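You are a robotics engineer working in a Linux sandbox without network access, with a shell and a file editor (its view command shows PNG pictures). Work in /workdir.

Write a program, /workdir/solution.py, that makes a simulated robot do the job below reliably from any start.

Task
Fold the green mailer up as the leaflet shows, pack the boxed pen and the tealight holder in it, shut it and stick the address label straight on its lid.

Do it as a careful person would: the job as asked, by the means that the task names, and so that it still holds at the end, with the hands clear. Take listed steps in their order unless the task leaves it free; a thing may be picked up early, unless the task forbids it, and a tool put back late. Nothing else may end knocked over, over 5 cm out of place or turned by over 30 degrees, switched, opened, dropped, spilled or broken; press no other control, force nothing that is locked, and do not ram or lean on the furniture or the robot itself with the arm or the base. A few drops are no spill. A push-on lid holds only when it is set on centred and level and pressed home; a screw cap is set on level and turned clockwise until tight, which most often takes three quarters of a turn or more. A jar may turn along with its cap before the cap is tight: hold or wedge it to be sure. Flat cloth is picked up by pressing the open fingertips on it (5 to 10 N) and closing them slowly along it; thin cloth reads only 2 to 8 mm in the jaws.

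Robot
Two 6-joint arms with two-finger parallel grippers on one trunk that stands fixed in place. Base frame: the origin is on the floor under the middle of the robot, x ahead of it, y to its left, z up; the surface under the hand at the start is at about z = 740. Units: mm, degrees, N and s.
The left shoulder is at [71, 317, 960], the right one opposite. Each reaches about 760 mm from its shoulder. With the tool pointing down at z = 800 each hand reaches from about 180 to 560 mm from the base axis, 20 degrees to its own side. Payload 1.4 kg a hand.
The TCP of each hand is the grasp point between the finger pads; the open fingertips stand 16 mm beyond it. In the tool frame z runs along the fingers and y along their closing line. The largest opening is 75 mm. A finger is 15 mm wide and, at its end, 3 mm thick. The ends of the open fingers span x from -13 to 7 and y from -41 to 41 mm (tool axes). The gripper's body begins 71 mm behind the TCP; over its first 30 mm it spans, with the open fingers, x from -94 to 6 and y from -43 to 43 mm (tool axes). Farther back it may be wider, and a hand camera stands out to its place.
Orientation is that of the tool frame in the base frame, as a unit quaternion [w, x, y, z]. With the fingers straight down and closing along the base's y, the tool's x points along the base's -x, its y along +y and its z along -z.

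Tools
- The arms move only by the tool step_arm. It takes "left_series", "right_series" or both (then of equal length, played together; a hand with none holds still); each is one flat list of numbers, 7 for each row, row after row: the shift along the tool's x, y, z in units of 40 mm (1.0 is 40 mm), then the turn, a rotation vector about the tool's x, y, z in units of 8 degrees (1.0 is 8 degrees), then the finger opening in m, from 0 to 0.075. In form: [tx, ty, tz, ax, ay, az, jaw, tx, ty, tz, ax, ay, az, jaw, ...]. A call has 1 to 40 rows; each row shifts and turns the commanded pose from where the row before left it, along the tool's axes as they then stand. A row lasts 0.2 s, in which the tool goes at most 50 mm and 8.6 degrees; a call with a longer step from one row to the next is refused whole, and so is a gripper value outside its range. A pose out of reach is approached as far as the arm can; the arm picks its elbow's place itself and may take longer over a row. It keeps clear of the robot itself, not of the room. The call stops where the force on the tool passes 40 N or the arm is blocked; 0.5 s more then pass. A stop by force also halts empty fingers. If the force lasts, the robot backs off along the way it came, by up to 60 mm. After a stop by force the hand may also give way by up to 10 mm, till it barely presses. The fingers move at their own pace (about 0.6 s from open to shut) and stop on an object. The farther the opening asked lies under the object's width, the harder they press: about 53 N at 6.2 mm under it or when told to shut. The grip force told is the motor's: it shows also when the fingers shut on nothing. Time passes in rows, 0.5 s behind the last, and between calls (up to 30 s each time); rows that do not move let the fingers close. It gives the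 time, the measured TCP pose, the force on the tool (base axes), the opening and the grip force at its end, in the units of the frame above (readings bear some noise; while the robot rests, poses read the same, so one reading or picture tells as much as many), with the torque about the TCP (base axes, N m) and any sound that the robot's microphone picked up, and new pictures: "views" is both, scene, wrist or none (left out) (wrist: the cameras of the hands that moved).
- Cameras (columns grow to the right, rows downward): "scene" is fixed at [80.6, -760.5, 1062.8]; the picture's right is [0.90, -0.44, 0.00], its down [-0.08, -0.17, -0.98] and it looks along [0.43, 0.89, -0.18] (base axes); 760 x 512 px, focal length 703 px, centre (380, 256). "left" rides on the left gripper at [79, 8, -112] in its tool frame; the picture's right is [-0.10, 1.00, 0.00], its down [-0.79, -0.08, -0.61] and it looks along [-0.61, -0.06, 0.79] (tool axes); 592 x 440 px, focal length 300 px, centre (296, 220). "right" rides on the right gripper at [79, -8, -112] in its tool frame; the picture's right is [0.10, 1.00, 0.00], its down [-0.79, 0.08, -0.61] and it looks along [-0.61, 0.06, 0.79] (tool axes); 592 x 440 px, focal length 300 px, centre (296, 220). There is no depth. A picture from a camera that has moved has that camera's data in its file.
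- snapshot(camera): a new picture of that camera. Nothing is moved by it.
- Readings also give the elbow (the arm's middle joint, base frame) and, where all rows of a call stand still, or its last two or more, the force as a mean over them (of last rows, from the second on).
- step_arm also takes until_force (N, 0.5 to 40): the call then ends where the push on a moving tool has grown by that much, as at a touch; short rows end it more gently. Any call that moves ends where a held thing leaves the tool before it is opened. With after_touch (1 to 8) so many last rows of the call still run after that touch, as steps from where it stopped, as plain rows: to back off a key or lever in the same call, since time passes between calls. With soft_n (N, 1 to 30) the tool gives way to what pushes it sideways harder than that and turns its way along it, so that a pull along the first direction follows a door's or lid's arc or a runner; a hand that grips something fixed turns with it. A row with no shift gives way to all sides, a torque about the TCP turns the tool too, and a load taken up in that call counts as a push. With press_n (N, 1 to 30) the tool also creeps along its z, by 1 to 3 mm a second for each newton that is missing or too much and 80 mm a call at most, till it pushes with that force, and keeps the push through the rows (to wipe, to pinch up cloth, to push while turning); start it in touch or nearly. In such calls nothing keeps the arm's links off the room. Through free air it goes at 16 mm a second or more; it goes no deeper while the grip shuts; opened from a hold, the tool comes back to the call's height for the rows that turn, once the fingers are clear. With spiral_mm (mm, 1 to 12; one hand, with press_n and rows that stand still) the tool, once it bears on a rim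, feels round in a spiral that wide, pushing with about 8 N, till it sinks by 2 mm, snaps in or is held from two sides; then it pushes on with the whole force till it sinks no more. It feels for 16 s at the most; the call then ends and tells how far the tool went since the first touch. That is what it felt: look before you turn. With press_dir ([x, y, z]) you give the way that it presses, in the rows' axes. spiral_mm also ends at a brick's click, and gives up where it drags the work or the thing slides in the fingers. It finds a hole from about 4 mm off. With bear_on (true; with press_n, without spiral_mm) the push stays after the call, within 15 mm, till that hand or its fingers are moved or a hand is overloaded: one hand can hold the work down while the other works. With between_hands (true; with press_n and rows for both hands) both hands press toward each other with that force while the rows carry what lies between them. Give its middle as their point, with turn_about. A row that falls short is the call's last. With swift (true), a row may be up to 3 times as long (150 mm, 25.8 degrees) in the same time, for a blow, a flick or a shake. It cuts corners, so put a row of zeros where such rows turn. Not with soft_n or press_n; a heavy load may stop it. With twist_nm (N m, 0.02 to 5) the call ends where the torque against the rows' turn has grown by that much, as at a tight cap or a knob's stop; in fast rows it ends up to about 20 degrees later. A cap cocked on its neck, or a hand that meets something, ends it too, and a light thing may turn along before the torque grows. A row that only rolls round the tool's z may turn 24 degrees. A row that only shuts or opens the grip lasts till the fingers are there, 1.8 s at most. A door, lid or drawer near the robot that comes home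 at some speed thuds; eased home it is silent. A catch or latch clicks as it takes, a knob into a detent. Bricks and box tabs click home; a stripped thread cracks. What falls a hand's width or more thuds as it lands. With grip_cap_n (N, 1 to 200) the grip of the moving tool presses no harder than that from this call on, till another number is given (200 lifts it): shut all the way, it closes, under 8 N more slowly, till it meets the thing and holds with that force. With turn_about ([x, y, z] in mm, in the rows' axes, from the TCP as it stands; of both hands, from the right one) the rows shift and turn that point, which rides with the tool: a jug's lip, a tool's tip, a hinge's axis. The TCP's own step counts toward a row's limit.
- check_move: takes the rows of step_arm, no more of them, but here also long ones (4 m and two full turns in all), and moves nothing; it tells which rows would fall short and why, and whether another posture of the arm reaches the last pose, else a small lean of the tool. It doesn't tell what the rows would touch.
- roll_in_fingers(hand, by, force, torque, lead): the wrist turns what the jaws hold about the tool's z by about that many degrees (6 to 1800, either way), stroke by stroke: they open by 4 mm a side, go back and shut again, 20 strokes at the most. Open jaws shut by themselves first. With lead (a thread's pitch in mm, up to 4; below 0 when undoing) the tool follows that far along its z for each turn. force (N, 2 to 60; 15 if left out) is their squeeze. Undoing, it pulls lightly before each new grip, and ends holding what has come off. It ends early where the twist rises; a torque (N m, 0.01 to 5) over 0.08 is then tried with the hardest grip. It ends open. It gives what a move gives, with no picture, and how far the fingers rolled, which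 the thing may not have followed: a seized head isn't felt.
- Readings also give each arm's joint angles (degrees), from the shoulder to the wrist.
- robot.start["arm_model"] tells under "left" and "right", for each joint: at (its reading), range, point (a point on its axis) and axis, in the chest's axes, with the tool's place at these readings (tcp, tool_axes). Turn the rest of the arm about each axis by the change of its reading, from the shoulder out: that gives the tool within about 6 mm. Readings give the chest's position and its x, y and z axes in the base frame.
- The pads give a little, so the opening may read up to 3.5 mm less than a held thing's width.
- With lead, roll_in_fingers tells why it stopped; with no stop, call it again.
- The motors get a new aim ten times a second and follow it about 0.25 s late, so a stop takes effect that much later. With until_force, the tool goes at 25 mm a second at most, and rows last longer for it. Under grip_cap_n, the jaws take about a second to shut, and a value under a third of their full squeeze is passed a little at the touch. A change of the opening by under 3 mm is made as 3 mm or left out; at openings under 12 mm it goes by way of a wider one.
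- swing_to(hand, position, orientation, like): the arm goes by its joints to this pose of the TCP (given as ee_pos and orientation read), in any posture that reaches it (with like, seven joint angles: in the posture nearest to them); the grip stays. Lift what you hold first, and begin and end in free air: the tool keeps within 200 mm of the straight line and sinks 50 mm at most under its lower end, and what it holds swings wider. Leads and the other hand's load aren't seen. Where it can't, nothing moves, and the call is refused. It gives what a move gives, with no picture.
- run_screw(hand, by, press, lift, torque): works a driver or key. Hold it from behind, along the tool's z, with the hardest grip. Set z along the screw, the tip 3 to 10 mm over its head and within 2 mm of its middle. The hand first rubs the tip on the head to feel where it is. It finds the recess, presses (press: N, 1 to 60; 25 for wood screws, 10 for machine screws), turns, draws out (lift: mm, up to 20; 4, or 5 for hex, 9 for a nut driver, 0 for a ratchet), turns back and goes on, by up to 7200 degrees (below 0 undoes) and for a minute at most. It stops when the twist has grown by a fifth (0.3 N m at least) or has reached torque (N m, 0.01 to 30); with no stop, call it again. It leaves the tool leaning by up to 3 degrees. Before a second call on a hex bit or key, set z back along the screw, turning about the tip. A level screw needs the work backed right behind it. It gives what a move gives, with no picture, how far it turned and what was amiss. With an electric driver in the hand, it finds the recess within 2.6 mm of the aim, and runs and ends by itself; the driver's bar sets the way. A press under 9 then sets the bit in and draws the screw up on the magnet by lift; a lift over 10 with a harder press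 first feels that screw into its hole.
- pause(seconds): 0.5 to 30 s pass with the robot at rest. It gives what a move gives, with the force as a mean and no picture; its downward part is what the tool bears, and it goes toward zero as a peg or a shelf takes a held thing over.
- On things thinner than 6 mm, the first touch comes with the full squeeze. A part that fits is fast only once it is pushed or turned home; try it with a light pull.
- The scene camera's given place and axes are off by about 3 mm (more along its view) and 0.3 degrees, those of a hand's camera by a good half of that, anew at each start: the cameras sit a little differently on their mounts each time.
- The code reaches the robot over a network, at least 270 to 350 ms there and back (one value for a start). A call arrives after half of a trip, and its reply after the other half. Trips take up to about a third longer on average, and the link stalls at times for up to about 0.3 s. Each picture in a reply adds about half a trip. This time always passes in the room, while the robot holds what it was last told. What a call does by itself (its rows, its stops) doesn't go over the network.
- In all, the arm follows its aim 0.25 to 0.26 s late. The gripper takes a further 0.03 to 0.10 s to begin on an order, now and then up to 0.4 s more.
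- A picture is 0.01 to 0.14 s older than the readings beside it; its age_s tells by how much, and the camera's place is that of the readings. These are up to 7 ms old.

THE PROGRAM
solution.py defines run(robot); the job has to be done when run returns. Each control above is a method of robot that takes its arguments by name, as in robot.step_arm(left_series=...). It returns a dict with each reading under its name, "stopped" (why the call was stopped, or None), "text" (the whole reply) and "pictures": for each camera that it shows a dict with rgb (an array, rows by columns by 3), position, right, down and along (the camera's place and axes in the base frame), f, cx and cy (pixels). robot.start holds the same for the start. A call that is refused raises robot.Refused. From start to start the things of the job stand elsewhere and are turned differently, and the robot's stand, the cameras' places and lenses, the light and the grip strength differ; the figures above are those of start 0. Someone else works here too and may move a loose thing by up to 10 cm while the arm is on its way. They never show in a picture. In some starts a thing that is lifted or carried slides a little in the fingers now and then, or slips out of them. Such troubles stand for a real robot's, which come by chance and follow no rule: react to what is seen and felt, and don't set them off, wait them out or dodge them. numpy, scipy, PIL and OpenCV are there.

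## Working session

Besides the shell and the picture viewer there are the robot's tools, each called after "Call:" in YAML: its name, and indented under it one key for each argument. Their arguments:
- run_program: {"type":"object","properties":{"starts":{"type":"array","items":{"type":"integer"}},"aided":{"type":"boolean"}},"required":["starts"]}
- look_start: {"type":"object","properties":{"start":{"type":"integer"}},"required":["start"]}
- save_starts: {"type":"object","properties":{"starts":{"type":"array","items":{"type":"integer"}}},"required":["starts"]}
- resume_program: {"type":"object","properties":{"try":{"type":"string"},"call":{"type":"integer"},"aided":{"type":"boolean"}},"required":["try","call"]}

Start 0 reads:
t: 0.0
left_ee_pos: [225.9, 611.8, 956.9]
left_orientation: [-0.002, -0.001, 1.0, 0.007]
left_wrist_force: [-0.6, -0.1, -0.5]
left_wrist_torque: [0.0, 0.01, -0.01]
left_finger_gap: 75.0
left_grasp_force: 0.0
left_joint angles: [-55.8, 22.6, 0.0, 82.6, 74.2, 90.6, -55.7]
left_elbow: [128.1, 400.9, 1203.9]
right_ee_pos: [272.3, -10.0, 954.5]
right_orientation: [0.0, -0.002, 1.0, -0.004]
right_wrist_force: [0.9, 0.5, -0.8]
right_wrist_torque: [-0.03, 0.04, 0.0]
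right_finger_gap: 75.0
right_grasp_force: 0.0
right_joint angles: [48.7, 26.2, 0.0, 77.9, 76.2, 90.3, 48.5]
right_elbow: [149.9, -197.0, 1197.1]
chest position: [0.0, -0.2, 960.2]
chest axes: [[1.0, -0.0002, 0.0], [0.0002, 1.0, 0.0], [0.0, 0.0, 1.0]]
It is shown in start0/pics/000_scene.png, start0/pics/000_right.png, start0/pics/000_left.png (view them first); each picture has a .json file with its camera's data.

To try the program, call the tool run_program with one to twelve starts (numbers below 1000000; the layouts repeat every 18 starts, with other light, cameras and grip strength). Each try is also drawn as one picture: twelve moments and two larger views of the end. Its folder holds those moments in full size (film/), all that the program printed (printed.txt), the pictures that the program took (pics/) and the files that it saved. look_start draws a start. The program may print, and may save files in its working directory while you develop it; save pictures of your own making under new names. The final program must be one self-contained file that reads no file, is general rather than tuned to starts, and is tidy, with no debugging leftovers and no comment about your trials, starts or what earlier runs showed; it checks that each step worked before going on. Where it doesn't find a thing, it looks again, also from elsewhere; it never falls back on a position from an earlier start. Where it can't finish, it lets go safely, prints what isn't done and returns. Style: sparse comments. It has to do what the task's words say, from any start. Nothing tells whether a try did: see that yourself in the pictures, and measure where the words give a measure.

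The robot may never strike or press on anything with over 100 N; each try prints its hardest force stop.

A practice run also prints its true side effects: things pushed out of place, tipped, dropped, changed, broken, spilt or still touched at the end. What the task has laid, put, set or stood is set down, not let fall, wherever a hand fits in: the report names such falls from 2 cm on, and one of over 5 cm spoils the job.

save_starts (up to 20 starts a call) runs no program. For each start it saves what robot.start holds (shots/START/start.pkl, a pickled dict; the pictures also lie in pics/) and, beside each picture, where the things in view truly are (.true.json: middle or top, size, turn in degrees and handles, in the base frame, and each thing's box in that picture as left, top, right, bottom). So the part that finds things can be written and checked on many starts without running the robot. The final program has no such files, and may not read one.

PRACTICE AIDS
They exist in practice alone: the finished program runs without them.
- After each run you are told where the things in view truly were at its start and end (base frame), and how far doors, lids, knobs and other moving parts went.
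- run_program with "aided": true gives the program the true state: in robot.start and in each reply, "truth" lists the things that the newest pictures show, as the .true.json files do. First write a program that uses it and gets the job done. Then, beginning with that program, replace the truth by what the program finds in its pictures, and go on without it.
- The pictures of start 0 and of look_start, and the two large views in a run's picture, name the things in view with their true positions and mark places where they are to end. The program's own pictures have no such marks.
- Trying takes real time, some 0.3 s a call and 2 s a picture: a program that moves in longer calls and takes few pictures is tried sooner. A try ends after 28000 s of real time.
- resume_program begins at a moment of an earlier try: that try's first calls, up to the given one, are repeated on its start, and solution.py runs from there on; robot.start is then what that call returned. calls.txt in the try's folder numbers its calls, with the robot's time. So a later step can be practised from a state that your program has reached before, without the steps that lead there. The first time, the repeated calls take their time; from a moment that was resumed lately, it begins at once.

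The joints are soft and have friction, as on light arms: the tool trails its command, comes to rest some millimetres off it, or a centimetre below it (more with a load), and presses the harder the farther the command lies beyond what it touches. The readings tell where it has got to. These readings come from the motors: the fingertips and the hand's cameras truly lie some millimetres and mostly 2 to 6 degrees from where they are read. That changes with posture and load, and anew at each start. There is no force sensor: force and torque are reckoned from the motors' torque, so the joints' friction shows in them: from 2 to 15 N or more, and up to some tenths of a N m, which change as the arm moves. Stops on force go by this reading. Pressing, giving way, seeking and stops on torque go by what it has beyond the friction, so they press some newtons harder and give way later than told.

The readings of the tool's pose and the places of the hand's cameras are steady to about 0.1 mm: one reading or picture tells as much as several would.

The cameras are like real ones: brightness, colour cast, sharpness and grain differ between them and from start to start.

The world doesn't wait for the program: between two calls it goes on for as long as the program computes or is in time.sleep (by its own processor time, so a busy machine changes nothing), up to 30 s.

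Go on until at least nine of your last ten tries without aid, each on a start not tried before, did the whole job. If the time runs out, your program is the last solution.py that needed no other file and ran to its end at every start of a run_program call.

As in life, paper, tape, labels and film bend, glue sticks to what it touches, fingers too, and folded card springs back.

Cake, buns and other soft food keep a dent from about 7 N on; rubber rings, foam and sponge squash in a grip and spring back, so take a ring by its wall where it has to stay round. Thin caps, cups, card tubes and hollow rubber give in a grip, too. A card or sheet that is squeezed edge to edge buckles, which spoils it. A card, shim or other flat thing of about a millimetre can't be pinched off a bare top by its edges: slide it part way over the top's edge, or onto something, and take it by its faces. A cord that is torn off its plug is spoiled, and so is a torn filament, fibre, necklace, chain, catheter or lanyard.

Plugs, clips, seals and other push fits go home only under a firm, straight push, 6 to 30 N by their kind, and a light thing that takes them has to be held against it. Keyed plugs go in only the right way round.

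```bash
cd /workdir; ls -laR . | head -50; cat start0/pics/*.json; nproc; free -g; python3 -V; pip list 2>/dev/null
```

```text
.:
total 16
drwxr-xr-x  4 agent agent 4096 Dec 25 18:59 .
drwxr-xr-x 22 root  root  4096 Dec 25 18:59 ..
drwxr-xr-x  2 agent agent 4096 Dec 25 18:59 pics
drwxr-xr-x  3 agent agent 4096 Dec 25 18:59 start0

./pics:
total 8
drwxr-xr-x 2 agent agent 4096 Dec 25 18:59 .
drwxr-xr-x 4 agent agent 4096 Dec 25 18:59 ..

./start0:
total 12
drwxr-xr-x 3 agent agent 4096 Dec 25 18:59 .
drwxr-xr-x 4 agent agent 4096 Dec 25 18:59 ..
drwxr-xr-x 2 agent agent 4096 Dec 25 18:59 pics

./start0/pics:
total 1380
drwxr-xr-x 2 agent agent   4096 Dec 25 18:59 .
drwxr-xr-x 3 agent agent   4096 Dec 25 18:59 ..
-rw-r--r-- 1 agent agent    196 Jan  1  1970 000_left.json
-rw-r--r-- 1 agent agent 392046 Jan  1  1970 000_left.png
-rw-r--r-- 1 agent agent    196 Jan  1  1970 000_right.json
-rw-r--r-- 1 agent agent 396196 Jan  1  1970 000_right.png
-rw-r--r-- 1 agent agent    194 Jan  1  1970 000_scene.json
-rw-r--r-- 1 agent agent 598919 Jan  1  1970 000_scene.png
{"position": [147.0, 618.3, 1069.8], "right": [0.0946, 0.9954, 0.0133], "down": [0.7891, -0.0831, 0.6088], "along": [0.607, -0.0471, -0.7933], "f": 300.4, "cx": 296.0, "cy": 220.0, "age_s": 0.032}{"position": [194.0, -15.9, 1067.8], "right": [-0.1014, 0.9948, -0.0079], "down": [0.7869, 0.085, 0.6112], "along": [0.6086, 0.0558, -0.7914], "f": 300.4, "cx": 296.0, "cy": 220.0, "age_s": 0.046}{"position": [80.6, -760.5, 1062.8], "right": [0.9003, -0.4352, 0.0], "down": [-0.0799, -0.1653, -0.983], "along": [0.4278, 0.885, -0.1836], "f": 703.4, "cx": 380.0, "cy": 256.0, "age_s": 0.099}2
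               total        used        free      shared  buff/cache   available
Mem:               3           0           3           0           0           3
Swap:              0           0           0
Python 3.13.15
```

View /workdir/start0/pics/000_scene.png

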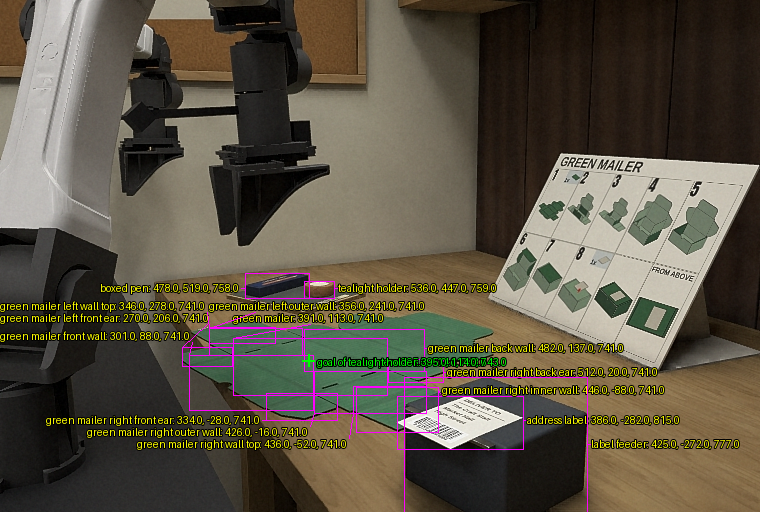

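View /workdir/start0/pics/000_right.png

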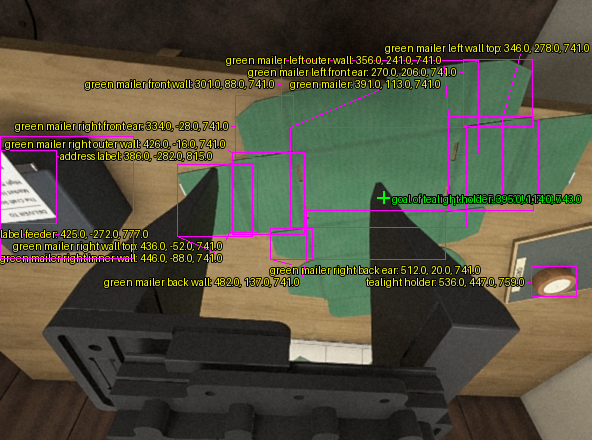

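View /workdir/start0/pics/000_left.png

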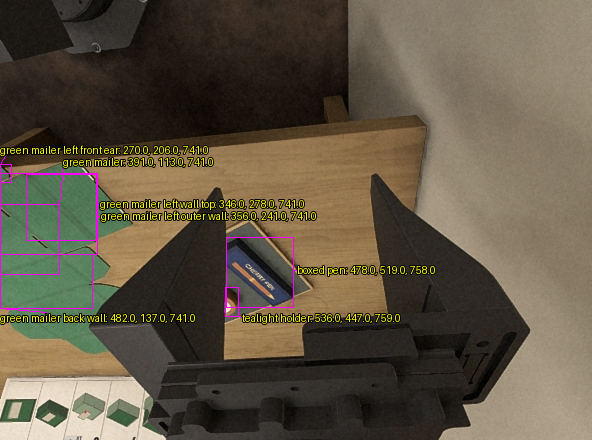

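Call:
save_starts:
  starts: [0,1,2,3,4,5,6,7,8,9,10,11,12,13,14,15,16,17]

```text
shots/0: start.pkl, pics/000_scene.true.json, pics/000_right.true.json, pics/000_left.true.json
shots/1: start.pkl, pics/000_scene.true.json, pics/000_right.true.json, pics/000_left.true.json
shots/2: start.pkl, pics/000_scene.true.json, pics/000_right.true.json, pics/000_left.true.json
shots/3: start.pkl, pics/000_scene.true.json, pics/000_right.true.json, pics/000_left.true.json
shots/4: start.pkl, pics/000_scene.true.json, pics/000_right.true.json, pics/000_left.true.json
shots/5: start.pkl, pics/000_scene.true.json, pics/000_right.true.json, pics/000_left.true.json
shots/6: start.pkl, pics/000_scene.true.json, pics/000_right.true.json, pics/000_left.true.json
shots/7: start.pkl, pics/000_scene.true.json, pics/000_right.true.json, pics/000_left.true.json
shots/8: start.pkl, pics/000_scene.true.json, pics/000_right.true.json, pics/000_left.true.json
shots/9: start.pkl, pics/000_scene.true.json, pics/000_right.true.json, pics/000_left.true.json
shots/10: start.pkl, pics/000_scene.true.json, pics/000_right.true.json, pics/000_left.true.json
shots/11: start.pkl, pics/000_scene.true.json, pics/000_right.true.json, pics/000_left.true.json
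shots/12: start.pkl, pics/000_scene.true.json, pics/000_right.true.json, pics/000_left.true.json
shots/13: start.pkl, pics/000_scene.true.json, pics/000_right.true.json, pics/000_left.true.json
shots/14: start.pkl, pics/000_scene.true.json, pics/000_right.true.json, pics/000_left.true.json
shots/15: start.pkl, pics/000_scene.true.json, pics/000_right.true.json, pics/000_left.true.json
shots/16: start.pkl, pics/000_scene.true.json, pics/000_right.true.json, pics/000_left.true.json
shots/17: start.pkl, pics/000_scene.true.json, pics/000_right.true.json, pics/000_left.true.json
```

Call:
look_start:
  start: 1

```text
t: 0.0
left_ee_pos: [346.4, 185.4, 954.7]
left_orientation: [-0.01, 0.0, 1.0, 0.007]
left_wrist_force: [-0.5, 0.2, -0.8]
left_wrist_torque: [0.04, 0.03, -0.05]
left_finger_gap: 74.9
left_grasp_force: 0.0
left_joint angles: [19.3, 18.4, 0.0, 89.1, 73.8, 90.4, 19.3]
left_elbow: [158.0, 265.8, 1210.0]
right_ee_pos: [262.2, -75.1, 976.3]
right_orientation: [0.0, -0.001, 1.0, 0.001]
right_wrist_force: [-0.7, 0.5, 0.5]
right_wrist_torque: [0.0, -0.02, 0.02]
right_finger_gap: 74.9
right_grasp_force: 0.1
right_joint angles: [42.3, 13.4, 0.0, 90.4, 76.1, 89.9, 42.2]
right_elbow: [119.8, -245.2, 1217.1]
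chest position: [-0.0, -0.2, 959.9]
chest axes: [[1.0, -0.0002, 0.0], [0.0002, 1.0, 0.0], [0.0, 0.0, 1.0]]
pictures: runs/002_start1/pics/000_scene.png, runs/002_start1/pics/000_right.png, runs/002_start1/pics/000_left.png
```

```bash
cd /workdir; ls -R shots/0 runs; cat shots/0/pics/*.true.json; python3 -c "
import pickle
d=pickle.load(open('shots/0/start.pkl','rb'))
for k,v in d.items():
    if k=='pictures':
        for c,p in v.items(): print(c,{a:(b if a!='rgb' else b.shape) for a,b in p.items()})
    else: print(k,repr(v))
"; python3 -c "import cv2,scipy,numpy,PIL;print(cv2.__version__,scipy.__version__,numpy.__version__)"; python3 -c "import matplotlib"; python3 -c "import mujoco"
```

```text
runs:
002_start1

runs/002_start1:
pics

runs/002_start1/pics:
000_left.json
000_left.png
000_right.json
000_right.png
000_scene.json
000_scene.png

shots/0:
pics
start.pkl

shots/0/pics:
000_left.json
000_left.png
000_left.true.json
000_right.json
000_right.png
000_right.true.json
000_scene.json
000_scene.png
000_scene.true.json
{"time_s": 0.0, "things": [{"name": "green mailer", "centre": [391.0, 113.0, 741.0], "size": [196.0, 118.0, 3.0], "yaw": -75.0, "tilt": 0, "foot_top_z": [740.0, 743.0], "box": [0, 204, 59, 274]}, {"name": "boxed pen", "centre": [478.0, 519.0, 758.0], "size": [135.0, 40.0, 19.0], "yaw": 28.0, "tilt": 0, "foot_top_z": [749.0, 768.0], "box": [226, 237, 293, 307]}, {"name": "green mailer inside", "top": [395.0, 114.0, 743.0], "size": [152.0, 91.0], "yaw": -75.0}, {"name": "tealight holder", "centre": [536.0, 447.0, 759.0], "size": [56.0, 56.0, 20.0], "yaw": 26.0, "tilt": 0, "foot_top_z": [749.0, 769.0], "box": [225, 287, 238, 316]}, {"name": "address label", "centre": [386.0, -282.0, 815.0], "size": [64.0, 86.0, 0.0], "yaw": -76.0, "tilt": 0, "foot_top_z":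 [814.0, 816.0]}, {"name": "green mailer right front ear", "centre": [334.0, -28.0, 741.0], "handles": [[343.0, -47.0, 741.0]], "moves": "turns", "axis": [-0.97, -0.26, 0.0], "pivot": [325.0, -3.0, 741.0], "now": -0.0, "shut_open": [90.0, 0.0]}, {"name": "green mailer front wall", "centre": [301.0, 88.0, 741.0], "moves": "turns", "axis": [-0.26, 0.97, 0.0], "pivot": [334.0, 97.0, 741.0], "now": -0.0, "shut_open": [90.0, 0.0]}, {"name": "green mailer right outer wall", "centre": [426.0, -16.0, 741.0], "moves": "turns", "axis": [-0.97, -0.26, 0.0], "pivot": [417.0, 18.0, 741.0], "now": -0.0, "shut_open": [90.0, 0.0]}, {"name": "green mailer right wall top", "centre": [436.0, -52.0, 741.0], "moves": "turns", "axis": [-0.97, -0.26, 0.0], "pivot": [435.0, -49.0, 741.0], "now": 0.0, "shut_open": [90.0, 0.0]}, {"name": "green mailer right inner wall", "centre": [446.0, -88.0, 741.0], "handles": [[453.0, -113.0, 741.0]], "moves": "turns", "axis": [-0.97, -0.26, 0.0], "pivot": [437.0, -55.0, 741.0], "now": 0.0, "shut_open": [90.0, 0.0]}, {"name": "green mailer left front ear", "centre": [270.0, 206.0, 741.0], "handles": [[269.0, 227.0, 741.0]], "moves": "turns", "axis": [0.97, 0.26, 0.0], "pivot": [275.0, 180.0, 741.0], "now": -0.0, "shut_open": [90.0, 0.0], "box": [0, 164, 11, 182]}, {"name": "green mailer right back ear", "centre": [512.0, 20.0, 741.0], "handles": [[513.0, -1.0, 741.0]], "moves": "turns", "axis": [-0.97, -0.26, 0.0], "pivot": [507.0, 46.0, 741.0], "now": 0.0, "shut_open": [90.0, 0.0]}, {"name": "green mailer back wall", "centre": [482.0, 137.0, 741.0], "moves": "turns", "axis": [0.26, -0.97, 0.0], "pivot": [448.0, 128.0, 741.0], "now": -0.0, "shut_open": [90.0, 0.0], "box": [0, 254, 92, 308]}, {"name": "green mailer left outer wall", "centre": [356.0, 241.0, 741.0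], "moves": "turns", "axis": [0.97, 0.26, 0.0], "pivot": [365.0, 208.0, 741.0], "now": -0.0, "shut_open": [90.0, 0.0], "box": [0, 173, 97, 254]}, {"name": "green mailer left wall top", "centre": [346.0, 278.0, 741.0], "moves": "turns", "axis": [0.97, 0.26, 0.0], "pivot": [347.0, 274.0, 741.0], "now": 0.0, "shut_open": [90.0, 0.0], "box": [26, 174, 96, 240]}, {"name": "label feeder", "centre": [425.0, -272.0, 777.0], "size": [120.0, 118.0, 75.0], "yaw": -76.0, "tilt": 0, "foot_top_z": [740.0, 815.0]}]}{"time_s": 0.0, "things": [{"name": "green mailer", "centre": [391.0, 113.0, 741.0], "size": [196.0, 118.0, 3.0], "yaw": -75.0, "tilt": 0, "foot_top_z": [740.0, 743.0], "box": [290, 127, 466, 227]}, {"name": "boxed pen", "centre": [478.0, 519.0, 758.0], "size": [135.0, 40.0, 19.0], "yaw": 28.0, "tilt": 0, "foot_top_z": [749.0, 768.0]}, {"name": "green mailer inside", "top": [395.0, 114.0, 743.0], "size": [152.0, 91.0], "yaw": -75.0}, {"name": "tealight holder", "centre": [536.0, 447.0, 759.0], "size": [56.0, 56.0, 20.0], "yaw": 26.0, "tilt": 0, "foot_top_z": [749.0, 769.0], "box": [531, 266, 576, 296]}, {"name": "address label", "centre": [386.0, -282.0, 815.0], "size": [64.0, 86.0, 0.0], "yaw": -76.0, "tilt": 0, "foot_top_z": [814.0, 816.0], "box": [0, 150, 56, 223]}, {"name": "green mailer right front ear", "centre": [334.0, -28.0, 741.0], "handles": [[343.0, -47.0, 741.0]], "moves": "turns", "axis": [-0.97, -0.26, 0.0], "pivot": [325.0, -3.0, 741.0], "now": -0.0, "shut_open": [90.0, 0.0], "box": [235, 95, 293, 157]}, {"name": "green mailer front wall", "centre": [301.0, 88.0, 741.0], "moves": "turns", "axis": [-0.26, 0.97, 0.0], "pivot": [334.0, 97.0, 741.0], "now": -0.0, "shut_open": [90.0, 0.0], "box": [281, 60, 478, 153]}, {"name": "green mailer right outer wall", "centre":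 [426.0, -16.0, 741.0], "moves": "turns", "axis": [-0.97, -0.26, 0.0], "pivot": [417.0, 18.0, 741.0], "now": -0.0, "shut_open": [90.0, 0.0], "box": [232, 152, 304, 234]}, {"name": "green mailer right wall top", "centre": [436.0, -52.0, 741.0], "moves": "turns", "axis": [-0.97, -0.26, 0.0], "pivot": [435.0, -49.0, 741.0], "now": 0.0, "shut_open": [90.0, 0.0], "box": [229, 163, 257, 232]}, {"name": "green mailer right inner wall", "centre": [446.0, -88.0, 741.0], "handles": [[453.0, -113.0, 741.0]], "moves": "turns", "axis": [-0.97, -0.26, 0.0], "pivot": [437.0, -55.0, 741.0], "now": 0.0, "shut_open": [90.0, 0.0], "box": [177, 164, 252, 236]}, {"name": "green mailer left front ear", "centre": [270.0, 206.0, 741.0], "handles": [[269.0, 227.0, 741.0]], "moves": "turns", "axis": [0.97, 0.26, 0.0], "pivot": [275.0, 180.0, 741.0], "now": -0.0, "shut_open": [90.0, 0.0], "box": [463, 59, 532, 126]}, {"name": "green mailer right back ear", "centre": [512.0, 20.0, 741.0], "handles": [[513.0, -1.0, 741.0]], "moves": "turns", "axis": [-0.97, -0.26, 0.0], "pivot": [507.0, 46.0, 741.0], "now": 0.0, "shut_open": [90.0, 0.0], "box": [270, 228, 312, 259]}, {"name": "green mailer back wall", "centre": [482.0, 137.0, 741.0], "moves": "turns", "axis": [0.26, -0.97, 0.0], "pivot": [448.0, 128.0, 741.0], "now": -0.0, "shut_open": [90.0, 0.0], "box": [306, 210, 445, 259]}, {"name": "green mailer left outer wall", "centre": [356.0, 241.0, 741.0], "moves": "turns", "axis": [0.97, 0.26, 0.0], "pivot": [365.0, 208.0, 741.0], "now": -0.0, "shut_open": [90.0, 0.0], "box": [448, 116, 533, 210]}, {"name": "green mailer left wall top", "centre": [346.0, 278.0, 741.0], "moves": "turns", "axis": [0.97, 0.26, 0.0], "pivot": [347.0, 274.0, 741.0], "now": 0.0, "shut_open": [90.0, 0.0], "box": [502, 119, 538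, 202]}, {"name": "label feeder", "centre": [425.0, -272.0, 777.0], "size": [120.0, 118.0, 75.0], "yaw": -76.0, "tilt": 0, "foot_top_z": [740.0, 815.0], "box": [0, 136, 133, 258]}]}{"time_s": 0.0, "things": [{"name": "green mailer", "centre": [391.0, 113.0, 741.0], "size": [196.0, 118.0, 3.0], "yaw": -75.0, "tilt": 0, "foot_top_z": [740.0, 743.0], "box": [233, 338, 387, 395]}, {"name": "boxed pen", "centre": [478.0, 519.0, 758.0], "size": [135.0, 40.0, 19.0], "yaw": 28.0, "tilt": 0, "foot_top_z": [749.0, 768.0], "box": [245, 273, 309, 298]}, {"name": "green mailer inside", "top": [395.0, 114.0, 743.0], "size": [152.0, 91.0], "yaw": -75.0}, {"name": "tealight holder", "centre": [536.0, 447.0, 759.0], "size": [56.0, 56.0, 20.0], "yaw": 26.0, "tilt": 0, "foot_top_z": [749.0, 769.0], "box": [304, 281, 334, 298]}, {"name": "address label", "centre": [386.0, -282.0, 815.0], "size": [64.0, 86.0, 0.0], "yaw": -76.0, "tilt": 0, "foot_top_z": [814.0, 816.0], "box": [397, 396, 523, 449]}, {"name": "green mailer right front ear", "centre": [334.0, -28.0, 741.0], "handles": [[343.0, -47.0, 741.0]], "moves": "turns", "axis": [-0.97, -0.26, 0.0], "pivot": [325.0, -3.0, 741.0], "now": -0.0, "shut_open": [90.0, 0.0], "box": [266, 393, 337, 420]}, {"name": "green mailer front wall", "centre": [301.0, 88.0, 741.0], "moves": "turns", "axis": [-0.26, 0.97, 0.0], "pivot": [334.0, 97.0, 741.0], "now": -0.0, "shut_open": [90.0, 0.0], "box": [189, 355, 313, 410]}, {"name": "green mailer right outer wall", "centre": [426.0, -16.0, 741.0], "moves": "turns", "axis": [-0.97, -0.26, 0.0], "pivot": [417.0, 18.0, 741.0], "now": -0.0, "shut_open": [90.0, 0.0], "box": [314, 371, 426, 413]}, {"name": "green mailer right wall top", "centre": [436.0, -52.0, 741.0], "moves": "turns", "axis": [-0.97, -0.26, 0.0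], "pivot": [435.0, -49.0, 741.0], "now": 0.0, "shut_open": [90.0, 0.0], "box": [353, 386, 426, 413]}, {"name": "green mailer right inner wall", "centre": [446.0, -88.0, 741.0], "handles": [[453.0, -113.0, 741.0]], "moves": "turns", "axis": [-0.97, -0.26, 0.0], "pivot": [437.0, -55.0, 741.0], "now": 0.0, "shut_open": [90.0, 0.0], "box": [356, 387, 438, 432]}, {"name": "green mailer left front ear", "centre": [270.0, 206.0, 741.0], "handles": [[269.0, 227.0, 741.0]], "moves": "turns", "axis": [0.97, 0.26, 0.0], "pivot": [275.0, 180.0, 741.0], "now": -0.0, "shut_open": [90.0, 0.0], "box": [182, 347, 232, 366]}, {"name": "green mailer right back ear", "centre": [512.0, 20.0, 741.0], "handles": [[513.0, -1.0, 741.0]], "moves": "turns", "axis": [-0.97, -0.26, 0.0], "pivot": [507.0, 46.0, 741.0], "now": 0.0, "shut_open": [90.0, 0.0], "box": [388, 359, 443, 382]}, {"name": "green mailer back wall", "centre": [482.0, 137.0, 741.0], "moves": "turns", "axis": [0.26, -0.97, 0.0], "pivot": [448.0, 128.0, 741.0], "now": -0.0, "shut_open": [90.0, 0.0], "box": [304, 329, 424, 371]}, {"name": "green mailer left outer wall", "centre": [356.0, 241.0, 741.0], "moves": "turns", "axis": [0.97, 0.26, 0.0], "pivot": [365.0, 208.0, 741.0], "now": -0.0, "shut_open": [90.0, 0.0], "box": [209, 328, 302, 355]}, {"name": "green mailer left wall top", "centre": [346.0, 278.0, 741.0], "moves": "turns", "axis": [0.97, 0.26, 0.0], "pivot": [347.0, 274.0, 741.0], "now": 0.0, "shut_open": [90.0, 0.0], "box": [209, 327, 275, 343]}, {"name": "label feeder", "centre": [425.0, -272.0, 777.0], "size": [120.0, 118.0, 75.0], "yaw": -76.0, "tilt": 0, "foot_top_z": [740.0, 815.0], "box": [404, 377, 587, 512]}]}stopped None
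text 't: 0.0\nleft_ee_pos: [225.9, 611.8, 956.9]\nleft_orientation: [-0.002, -0.001, 1.0, 0.007]\nleft_wrist_force: [-0.6, -0.1, -0.5]\nleft_wrist_torque: [0.0, 0.01, -0.01]\nleft_finger_gap: 75.0\nleft_grasp_force: 0.0\nleft_joint angles: [-55.8, 22.6, 0.0, 82.6, 74.2, 90.6, -55.7]\nleft_elbow: [128.1, 400.9, 1203.9]\nright_ee_pos: [272.3, -10.0, 954.5]\nright_orientation: [0.0, -0.002, 1.0, -0.004]\nright_wrist_force: [0.9, 0.5, -0.8]\nright_wrist_torque: [-0.03, 0.04, 0.0]\nright_finger_gap: 75.0\nright_grasp_force: 0.0\nright_joint angles: [48.7, 26.2, 0.0, 77.9, 76.2, 90.3, 48.5]\nright_elbow: [149.9, -197.0, 1197.1]\nchest position: [0.0, -0.2, 960.2]\nchest axes: [[1.0, -0.0002, 0.0], [0.0002, 1.0, 0.0], [0.0, 0.0, 1.0]]'
t 0.0
left_ee_pos [225.9, 611.8, 956.9]
left_orientation [-0.002, -0.001, 1.0, 0.007]
left_wrist_force [-0.6, -0.1, -0.5]
left_wrist_torque [0.0, 0.01, -0.01]
left_finger_gap 75.0
left_grasp_force 0.0
left_joint angles [-55.8, 22.6, 0.0, 82.6, 74.2, 90.6, -55.7]
left_elbow [128.1, 400.9, 1203.9]
right_ee_pos [272.3, -10.0, 954.5]
right_orientation [0.0, -0.002, 1.0, -0.004]
right_wrist_force [0.9, 0.5, -0.8]
right_wrist_torque [-0.03, 0.04, 0.0]
right_finger_gap 75.0
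right_grasp_force 0.0
right_joint angles [48.7, 26.2, 0.0, 77.9, 76.2, 90.3, 48.5]
right_elbow [149.9, -197.0, 1197.1]
chest position [0.0, -0.2, 960.2]
chest axes [[1.0, -0.0002, 0.0], [0.0002, 1.0, 0.0], [0.0, 0.0, 1.0]]
scene {'position': array([  80.6, -760.5, 1062.8]), 'right': array([ 0.9003, -0.4352,  0.    ]), 'down': array([-0.0799, -0.1653, -0.983 ]), 'along': array([ 0.4278,  0.885 , -0.1836]), 'f': 703.4, 'cx': 380.0, 'cy': 256.0, 'age_s': 0.099, 'rgb': (512, 760, 3)}
right {'position': array([ 194. ,  -15.9, 1067.8]), 'right': array([-0.1014,  0.9948, -0.0079]), 'down': array([0.7869, 0.085 , 0.6112]), 'along': array([ 0.6086,  0.0558, -0.7914]), 'f': 300.4, 'cx': 296.0, 'cy': 220.0, 'age_s': 0.046, 'rgb': (440, 592, 3)}
left {'position': array([ 147. ,  618.3, 1069.8]), 'right': array([0.0946, 0.9954, 0.0133]), 'down': array([ 0.7891, -0.0831,  0.6088]), 'along': array([ 0.607 , -0.0471, -0.7933]), 'f': 300.4, 'cx': 296.0, 'cy': 220.0, 'age_s': 0.032, 'rgb': (440, 592, 3)}
arm_model {'left': {'at': [-55.81, 22.64, 0.0, 82.64, 74.2, 90.6, -55.7], 'range': [[-148.0, 173.0], [-88.0, 118.0], [0.0, 0.0], [2.0, 175.0], [-88.0, 88.0], [2.0, 178.0], [-118.0, 118.0]], 'point': [[60.0, 300.0, -40.9], [71.3, 316.5, 0.0], [71.3, 316.5, 0.0], [128.4, 400.6, 243.7], [270.0, 609.2, 237.0], [292.6, 642.4, 163.3], [270.3, 610.2, 127.7]], 'axis': [[0.0, 0.0, -1.0], [-0.8272, 0.5619, 0.0], [0.0, 0.0, 0.0], [-0.8272, 0.5619, 0.0], [-0.8272, 0.5619, 0.0], [0.5619, 0.8272, 0.009], [0.0036, -0.0134, 0.9999]], 'slides': [False, False, False, False, False, False, False], 'tcp': [225.8, 611.9, -3.1], 'tool_axes': [[-1.0, -0.002, 0.0036], [-0.0019, 0.9999, 0.0134], [-0.0036, 0.0134, -0.9999]]}, 'right': {'at': [48.68, 26.25, 0.0, 77.94, 76.19, 90.29, 48.51], 'range': [[-148.0, 173.0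], [-88.0, 118.0], [0.0, 0.0], [2.0, 175.0], [-88.0, 88.0], [2.0, 178.0], [-118.0, 118.0]], 'point': [[60.0, -300.0, -40.9], [73.2, -285.0, 0.0], [73.2, -285.0, 0.0], [150.3, -197.3, 236.8], [316.8, -7.9, 234.9], [342.6, 21.4, 160.6], [316.5, -8.5, 125.6]], 'axis': [[0.0, 0.0, 1.0], [-0.751, 0.6603, 0.0], [0.0, 0.0, 0.0], [-0.751, 0.6603, 0.0], [-0.751, 0.6603, 0.0], [-0.6603, -0.751, 0.0066], [-0.0006, -0.0083, -1.0]], 'slides': [False, False, False, False, False, False, False], 'tcp': [272.4, -9.7, -5.4], 'tool_axes': [[-1.0, -0.003, 0.0006], [-0.003, 1.0, -0.0083], [-0.0006, -0.0083, -1.0]]}}
4.12.0 1.16.1 2.3.5Traceback (most recent call last):
  File "<string>", line 1, in <module>
    import matplotlib
ModuleNotFoundError: No module named 'matplotlib'
```

View /workdir/runs/002_start1/pics/000_scene.png

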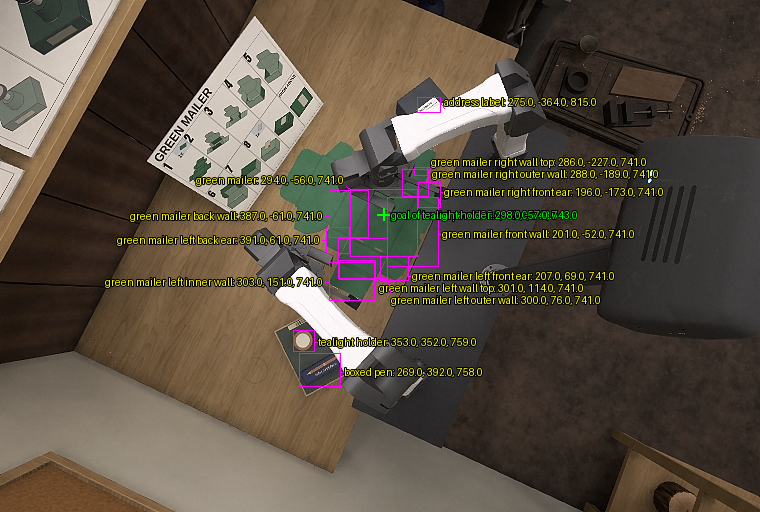

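```bash
cd /workdir; mkdir -p tmp; cat > sheet.py <<'E'
import pickle,sys,numpy as np,cv2,json
from PIL import Image
ims=[]
for s in range(18):
    d=pickle.load(open(f'shots/{s}/start.pkl','rb'))
    p=d['pictures']['scene']
    im=p['rgb'].copy()
    cv2.putText(im,str(s),(10,30),0,1,(255,255,0),2)
    ims.append(im)
    print(s,im.shape,p['position'],p['along'],p['f'],d['left_ee_pos'],d['right_ee_pos'],d['chest position'],d['pictures']['left']['f'])
for k in range(3):
    a=np.vstack([np.hstack(ims[k*6+2*r:k*6+2*r+2]) for r in range(3)])
    Image.fromarray(a).save(f'tmp/sheet{k}.png')
for s in range(18):
    T={}
    for c in ('scene','left','right'):
        for t in json.load(open(f'shots/{s}/pics/000_{c}.true.json'))['things']: T[t['name']]=t
    print(s)
    for n,t in T.items():
        if 'moves' not in t: print('   ',n,t.get('centre',t.get('top')),t.get('size'),t.get('yaw'))
E
python3 sheet.py
```

```text
0 (512, 760, 3) [  80.6 -760.5 1062.8] [ 0.4278  0.885  -0.1836] 703.4 [225.9, 611.8, 956.9] [272.3, -10.0, 954.5] [0.0, -0.2, 960.2] 300.4
1 (512, 760, 3) [ 208.1  165.8 1873. ] [ 0.0425 -0.0956 -0.9945] 396.0 [346.4, 185.4, 954.7] [262.2, -75.1, 976.3] [-0.0, -0.2, 959.9] 300.4
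2 (512, 760, 3) [  37.5 -652.9 1316.5] [ 0.485   0.7278 -0.4848] 703.4 [206.9, 519.1, 982.3] [270.0, -44.3, 956.3] [-0.1, 0.0, 959.9] 300.4
3 (512, 760, 3) [  29.6 -903.2 1066.7] [ 0.4702  0.862  -0.1896] 703.4 [336.7, 206.9, 982.8] [320.6, -93.9, 955.5] [0.1, 0.1, 959.9] 300.4
4 (512, 760, 3) [ 226.  -920.4 1243.4] [ 0.081   0.918  -0.3882] 703.4 [366.8, 298.9, 955.4] [272.3, 6.7, 955.5] [-0.2, 0.0, 959.9] 300.4
5 (512, 760, 3) [ 244.9  232.9 1903.3] [-0.0028 -0.1105 -0.9939] 384.1 [324.5, 220.5, 987.0] [268.1, -51.3, 989.6] [-0.0, 0.1, 959.9] 300.4
6 (512, 760, 3) [  16.9 -921.9 1069.1] [ 0.4983  0.8468 -0.1858] 703.4 [312.6, 120.5, 955.7] [298.2, -151.1, 995.3] [0.1, 0.1, 960.0] 300.4
7 (512, 760, 3) [  488.6 -1048.8  1236.7] [-0.1391  0.9206 -0.3649] 577.4 [298.8, 148.4, 978.7] [306.1, -132.0, 999.1] [-0.0, 0.1, 960.1] 300.4
8 (512, 760, 3) [ 109.8  -87.6 1900.6] [ 0.0647  0.1771 -0.9821] 387.8 [358.0, 318.7, 956.0] [272.6, -18.4, 955.6] [0.0, -0.1, 960.0] 300.4
9 (512, 760, 3) [ 218.6 -846.7 1214.7] [ 0.2679  0.888  -0.3738] 703.4 [340.3, 201.5, 955.9] [319.0, -101.0, 955.5] [0.1, 0.1, 959.8] 300.4
10 (512, 760, 3) [ 100.9  169.4 1813.1] [ 0.2142 -0.1686 -0.9621] 506.0 [341.0, 195.9, 955.9] [310.2, -125.9, 954.4] [-0.0, 0.1, 959.8] 300.4
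11 (512, 760, 3) [ -50.4 -910.  1150. ] [ 0.4552  0.8348 -0.3096] 703.4 [318.8, 97.1, 956.5] [294.2, -157.8, 1009.6] [0.0, 0.0, 959.9] 300.4
12 (512, 760, 3) [   35.2 -1198.2  1363.7] [ 0.2993  0.8753 -0.3797] 703.4 [263.6, 463.3, 1019.4] [311.5, -121.9, 955.7] [0.0, 0.1, 960.1] 300.4
13 (512, 760, 3) [   97.5 -1040.8  1149.2] [ 0.2502  0.9161 -0.3133] 699.6 [324.4, 79.6, 956.4] [316.6, -236.7, 956.0] [0.1, 0.0, 960.2] 300.4
14 (512, 760, 3) [   21.4 -1202.8  1381.6] [ 0.3555  0.8494 -0.3902] 703.4 [304.6, 138.3, 990.4] [349.8, -183.4, 955.2] [0.1, 0.0, 959.9] 300.4
15 (512, 760, 3) [  187.5 -1239.1  1368.2] [ 0.1509  0.9148 -0.3746] 703.4 [323.0, 227.7, 1014.4] [269.7, -48.3, 955.4] [-0.1, 0.1, 960.2] 300.4
16 (512, 760, 3) [ 194.3 -806.1 1152.9] [ 0.1695  0.9297 -0.3269] 703.4 [218.8, 612.4, 956.4] [272.6, -12.4, 955.0] [0.1, -0.2, 959.9] 300.4
17 (512, 760, 3) [ 251.1 -882.2 1074.5] [ 0.2702  0.9413 -0.2021] 627.4 [328.9, 220.1, 956.2] [269.2, -48.0, 980.7] [0.1, -0.1, 960.1] 300.4
0
    green mailer [391.0, 113.0, 741.0] [196.0, 118.0, 3.0] -75.0
    boxed pen [478.0, 519.0, 758.0] [135.0, 40.0, 19.0] 28.0
    green mailer inside [395.0, 114.0, 743.0] [152.0, 91.0] -75.0
    tealight holder [536.0, 447.0, 759.0] [56.0, 56.0, 20.0] 26.0
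    address label [386.0, -282.0, 815.0] [64.0, 86.0, 0.0] -76.0
    label feeder [425.0, -272.0, 777.0] [120.0, 118.0, 75.0] -76.0
1
    green mailer [294.0, -56.0, 741.0] [196.0, 118.0, 3.0] -93.0
    boxed pen [269.0, 392.0, 758.0] [135.0, 40.0, 19.0] 54.0
    green mailer inside [298.0, -57.0, 743.0] [152.0, 91.0] -93.0
    tealight holder [353.0, 352.0, 759.0] [56.0, 56.0, 20.0] 52.0
    address label [275.0, -364.0, 815.0] [64.0, 86.0, 0.0] -118.0
2
    green mailer [485.0, 122.0, 741.0] [196.0, 118.0, 3.0] -62.0
    boxed pen [605.0, 439.0, 758.0] [135.0, 40.0, 19.0] -80.0
    green mailer inside [489.0, 123.0, 743.0] [152.0, 91.0] -62.0
    tealight holder [518.0, 407.0, 759.0] [56.0, 56.0, 20.0] -82.0
    address label [456.0, -284.0, 815.0] [64.0, 86.0, 0.0] -97.0
    label feeder [496.0, -289.0, 777.0] [120.0, 118.0, 75.0] -97.0
3
    green mailer [384.0, -3.0, 741.0] [196.0, 118.0, 3.0] -75.0
    boxed pen [456.0, 402.0, 758.0] [135.0, 40.0, 19.0] -58.0
    green mailer inside [387.0, -2.0, 743.0] [152.0, 91.0] -75.0
    tealight holder [388.0, 339.0, 759.0] [56.0, 56.0, 20.0] -60.0
    address label [360.0, -433.0, 815.0] [64.0, 86.0, 0.0] -111.0
4
    green mailer [321.0, 66.0, 741.0] [196.0, 118.0, 3.0] -67.0
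    boxed pen [326.0, 496.0, 758.0] [135.0, 40.0, 19.0] -36.0
    green mailer inside [325.0, 67.0, 743.0] [152.0, 91.0] -67.0
    tealight holder [287.0, 413.0, 759.0] [56.0, 56.0, 20.0] -38.0
    address label [301.0, -356.0, 815.0] [64.0, 86.0, 0.0] -84.0
5
    green mailer [394.0, 44.0, 741.0] [196.0, 118.0, 3.0] -21.0
    boxed pen [404.0, 397.0, 758.0] [135.0, 40.0, 19.0] -145.0
    green mailer inside [396.0, 47.0, 743.0] [152.0, 91.0] -21.0
    tealight holder [339.0, 462.0, 759.0] [56.0, 56.0, 20.0] -147.0
    address label [385.0, -324.0, 815.0] [64.0, 86.0, 0.0] -63.0
6
    green mailer [393.0, -124.0, 741.0] [196.0, 118.0, 3.0] -71.0
    boxed pen [396.0, 350.0, 758.0] [135.0, 40.0, 19.0] 18.0
    green mailer inside [397.0, -123.0, 743.0] [152.0, 91.0] -71.0
    tealight holder [439.0, 269.0, 759.0] [56.0, 56.0, 20.0] 16.0
    address label [424.0, -467.0, 815.0] [64.0, 86.0, 0.0] -68.0
    order board [409.0, 302.0, 744.0] [170.0, 200.0, 9.0] 16.0
7
    green mailer [405.0, -99.0, 741.0] [196.0, 118.0, 3.0] -61.0
    boxed pen [473.0, 287.0, 758.0] [135.0, 40.0, 19.0] 134.0
    green mailer inside [408.0, -97.0, 743.0] [152.0, 91.0] -61.0
    tealight holder [526.0, 363.0, 759.0] [56.0, 56.0, 20.0] 132.0
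    address label [321.0, -441.0, 815.0] [64.0, 86.0, 0.0] -96.0
8
    green mailer [336.0, 7.0, 741.0] [196.0, 118.0, 3.0] -57.0
    boxed pen [238.0, 454.0, 758.0] [135.0, 40.0, 19.0] 40.0
    green mailer inside [340.0, 9.0, 743.0] [152.0, 91.0] -57.0
    tealight holder [310.0, 395.0, 759.0] [56.0, 56.0, 20.0] 38.0
    address label [224.0, -367.0, 815.0] [64.0, 86.0, 0.0] -96.0
    order board [269.0, 414.0, 744.0] [170.0, 200.0, 9.0] 38.0
9
    green mailer [417.0, -16.0, 741.0] [196.0, 118.0, 3.0] -117.0
    boxed pen [621.0, 412.0, 758.0] [135.0, 40.0, 19.0] -131.0
    green mailer inside [421.0, -18.0, 743.0] [152.0, 91.0] -117.0
    tealight holder [541.0, 458.0, 759.0] [56.0, 56.0, 20.0] -133.0
    address label [436.0, -338.0, 815.0] [64.0, 86.0, 0.0] -69.0
10
    green mailer [293.0, -54.0, 741.0] [196.0, 118.0, 3.0] -74.0
    boxed pen [465.0, 404.0, 758.0] [135.0, 40.0, 19.0] -6.0
    green mailer inside [296.0, -53.0, 743.0] [152.0, 91.0] -74.0
    tealight holder [472.0, 312.0, 759.0] [56.0, 56.0, 20.0] -8.0
    address label [244.0, -358.0, 815.0] [64.0, 86.0, 0.0] -105.0
11
    green mailer [393.0, -164.0, 741.0] [196.0, 118.0, 3.0] -57.0
    boxed pen [536.0, 209.0, 758.0] [135.0, 40.0, 19.0] -145.0
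    green mailer inside [396.0, -162.0, 743.0] [152.0, 91.0] -57.0
    tealight holder [470.0, 273.0, 759.0] [56.0, 56.0, 20.0] -147.0
    address label [280.0, -463.0, 815.0] [64.0, 86.0, 0.0] -92.0
    order board [508.0, 251.0, 744.0] [170.0, 200.0, 9.0] -147.0
12
    green mailer [382.0, -54.0, 741.0] [196.0, 118.0, 3.0] -66.0
    boxed pen [489.0, 251.0, 758.0] [135.0, 40.0, 19.0] -166.0
    green mailer inside [386.0, -53.0, 743.0] [152.0, 91.0] -66.0
    tealight holder [451.0, 335.0, 759.0] [56.0, 56.0, 20.0] -168.0
    address label [368.0, -435.0, 815.0] [64.0, 86.0, 0.0] -89.0
13
    green mailer [320.0, -145.0, 741.0] [196.0, 118.0, 3.0] -64.0
    boxed pen [499.0, 196.0, 758.0] [135.0, 40.0, 19.0] -114.0
    green mailer inside [324.0, -144.0, 743.0] [152.0, 91.0] -64.0
    tealight holder [409.0, 217.0, 759.0] [56.0, 56.0, 20.0] -116.0
    address label [266.0, -524.0, 815.0] [64.0, 86.0, 0.0] -70.0
14
    green mailer [432.0, -72.0, 741.0] [196.0, 118.0, 3.0] -42.0
    boxed pen [437.0, 371.0, 758.0] [135.0, 40.0, 19.0] -12.0
    green mailer inside [435.0, -69.0, 743.0] [152.0, 91.0] -42.0
    tealight holder [434.0, 278.0, 759.0] [56.0, 56.0, 20.0] -14.0
    address label [373.0, -443.0, 815.0] [64.0, 86.0, 0.0] -67.0
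    label feeder [410.0, -428.0, 777.0] [120.0, 118.0, 75.0] -67.0
15
    green mailer [402.0, 53.0, 741.0] [196.0, 118.0, 3.0] -123.0
    boxed pen [515.0, 401.0, 758.0] [135.0, 40.0, 19.0] -84.0
    green mailer inside [405.0, 51.0, 743.0] [152.0, 91.0] -123.0
    tealight holder [427.0, 374.0, 759.0] [56.0, 56.0, 20.0] -86.0
    address label [321.0, -381.0, 815.0] [64.0, 86.0, 0.0] -123.0
16
    green mailer [319.0, 113.0, 741.0] [196.0, 118.0, 3.0] -69.0
    boxed pen [517.0, 512.0, 758.0] [135.0, 40.0, 19.0] -32.0
    green mailer inside [323.0, 115.0, 743.0] [152.0, 91.0] -69.0
    tealight holder [483.0, 427.0, 759.0] [56.0, 56.0, 20.0] -34.0
    address label [341.0, -307.0, 815.0] [64.0, 86.0, 0.0] -94.0
    label feeder [381.0, -310.0, 777.0] [120.0, 118.0, 75.0] -94.0
17
    green mailer [444.0, 45.0, 741.0] [196.0, 118.0, 3.0] -103.0
    boxed pen [514.0, 362.0, 758.0] [135.0, 40.0, 19.0] -179.0
    green mailer inside [448.0, 44.0, 743.0] [152.0, 91.0] -103.0
    tealight holder [495.0, 452.0, 759.0] [56.0, 56.0, 20.0] 179.0
    address label [409.0, -340.0, 815.0] [64.0, 86.0, 0.0] -97.0
    order board [515.0, 412.0, 744.0] [170.0, 200.0, 9.0] 179.0
```

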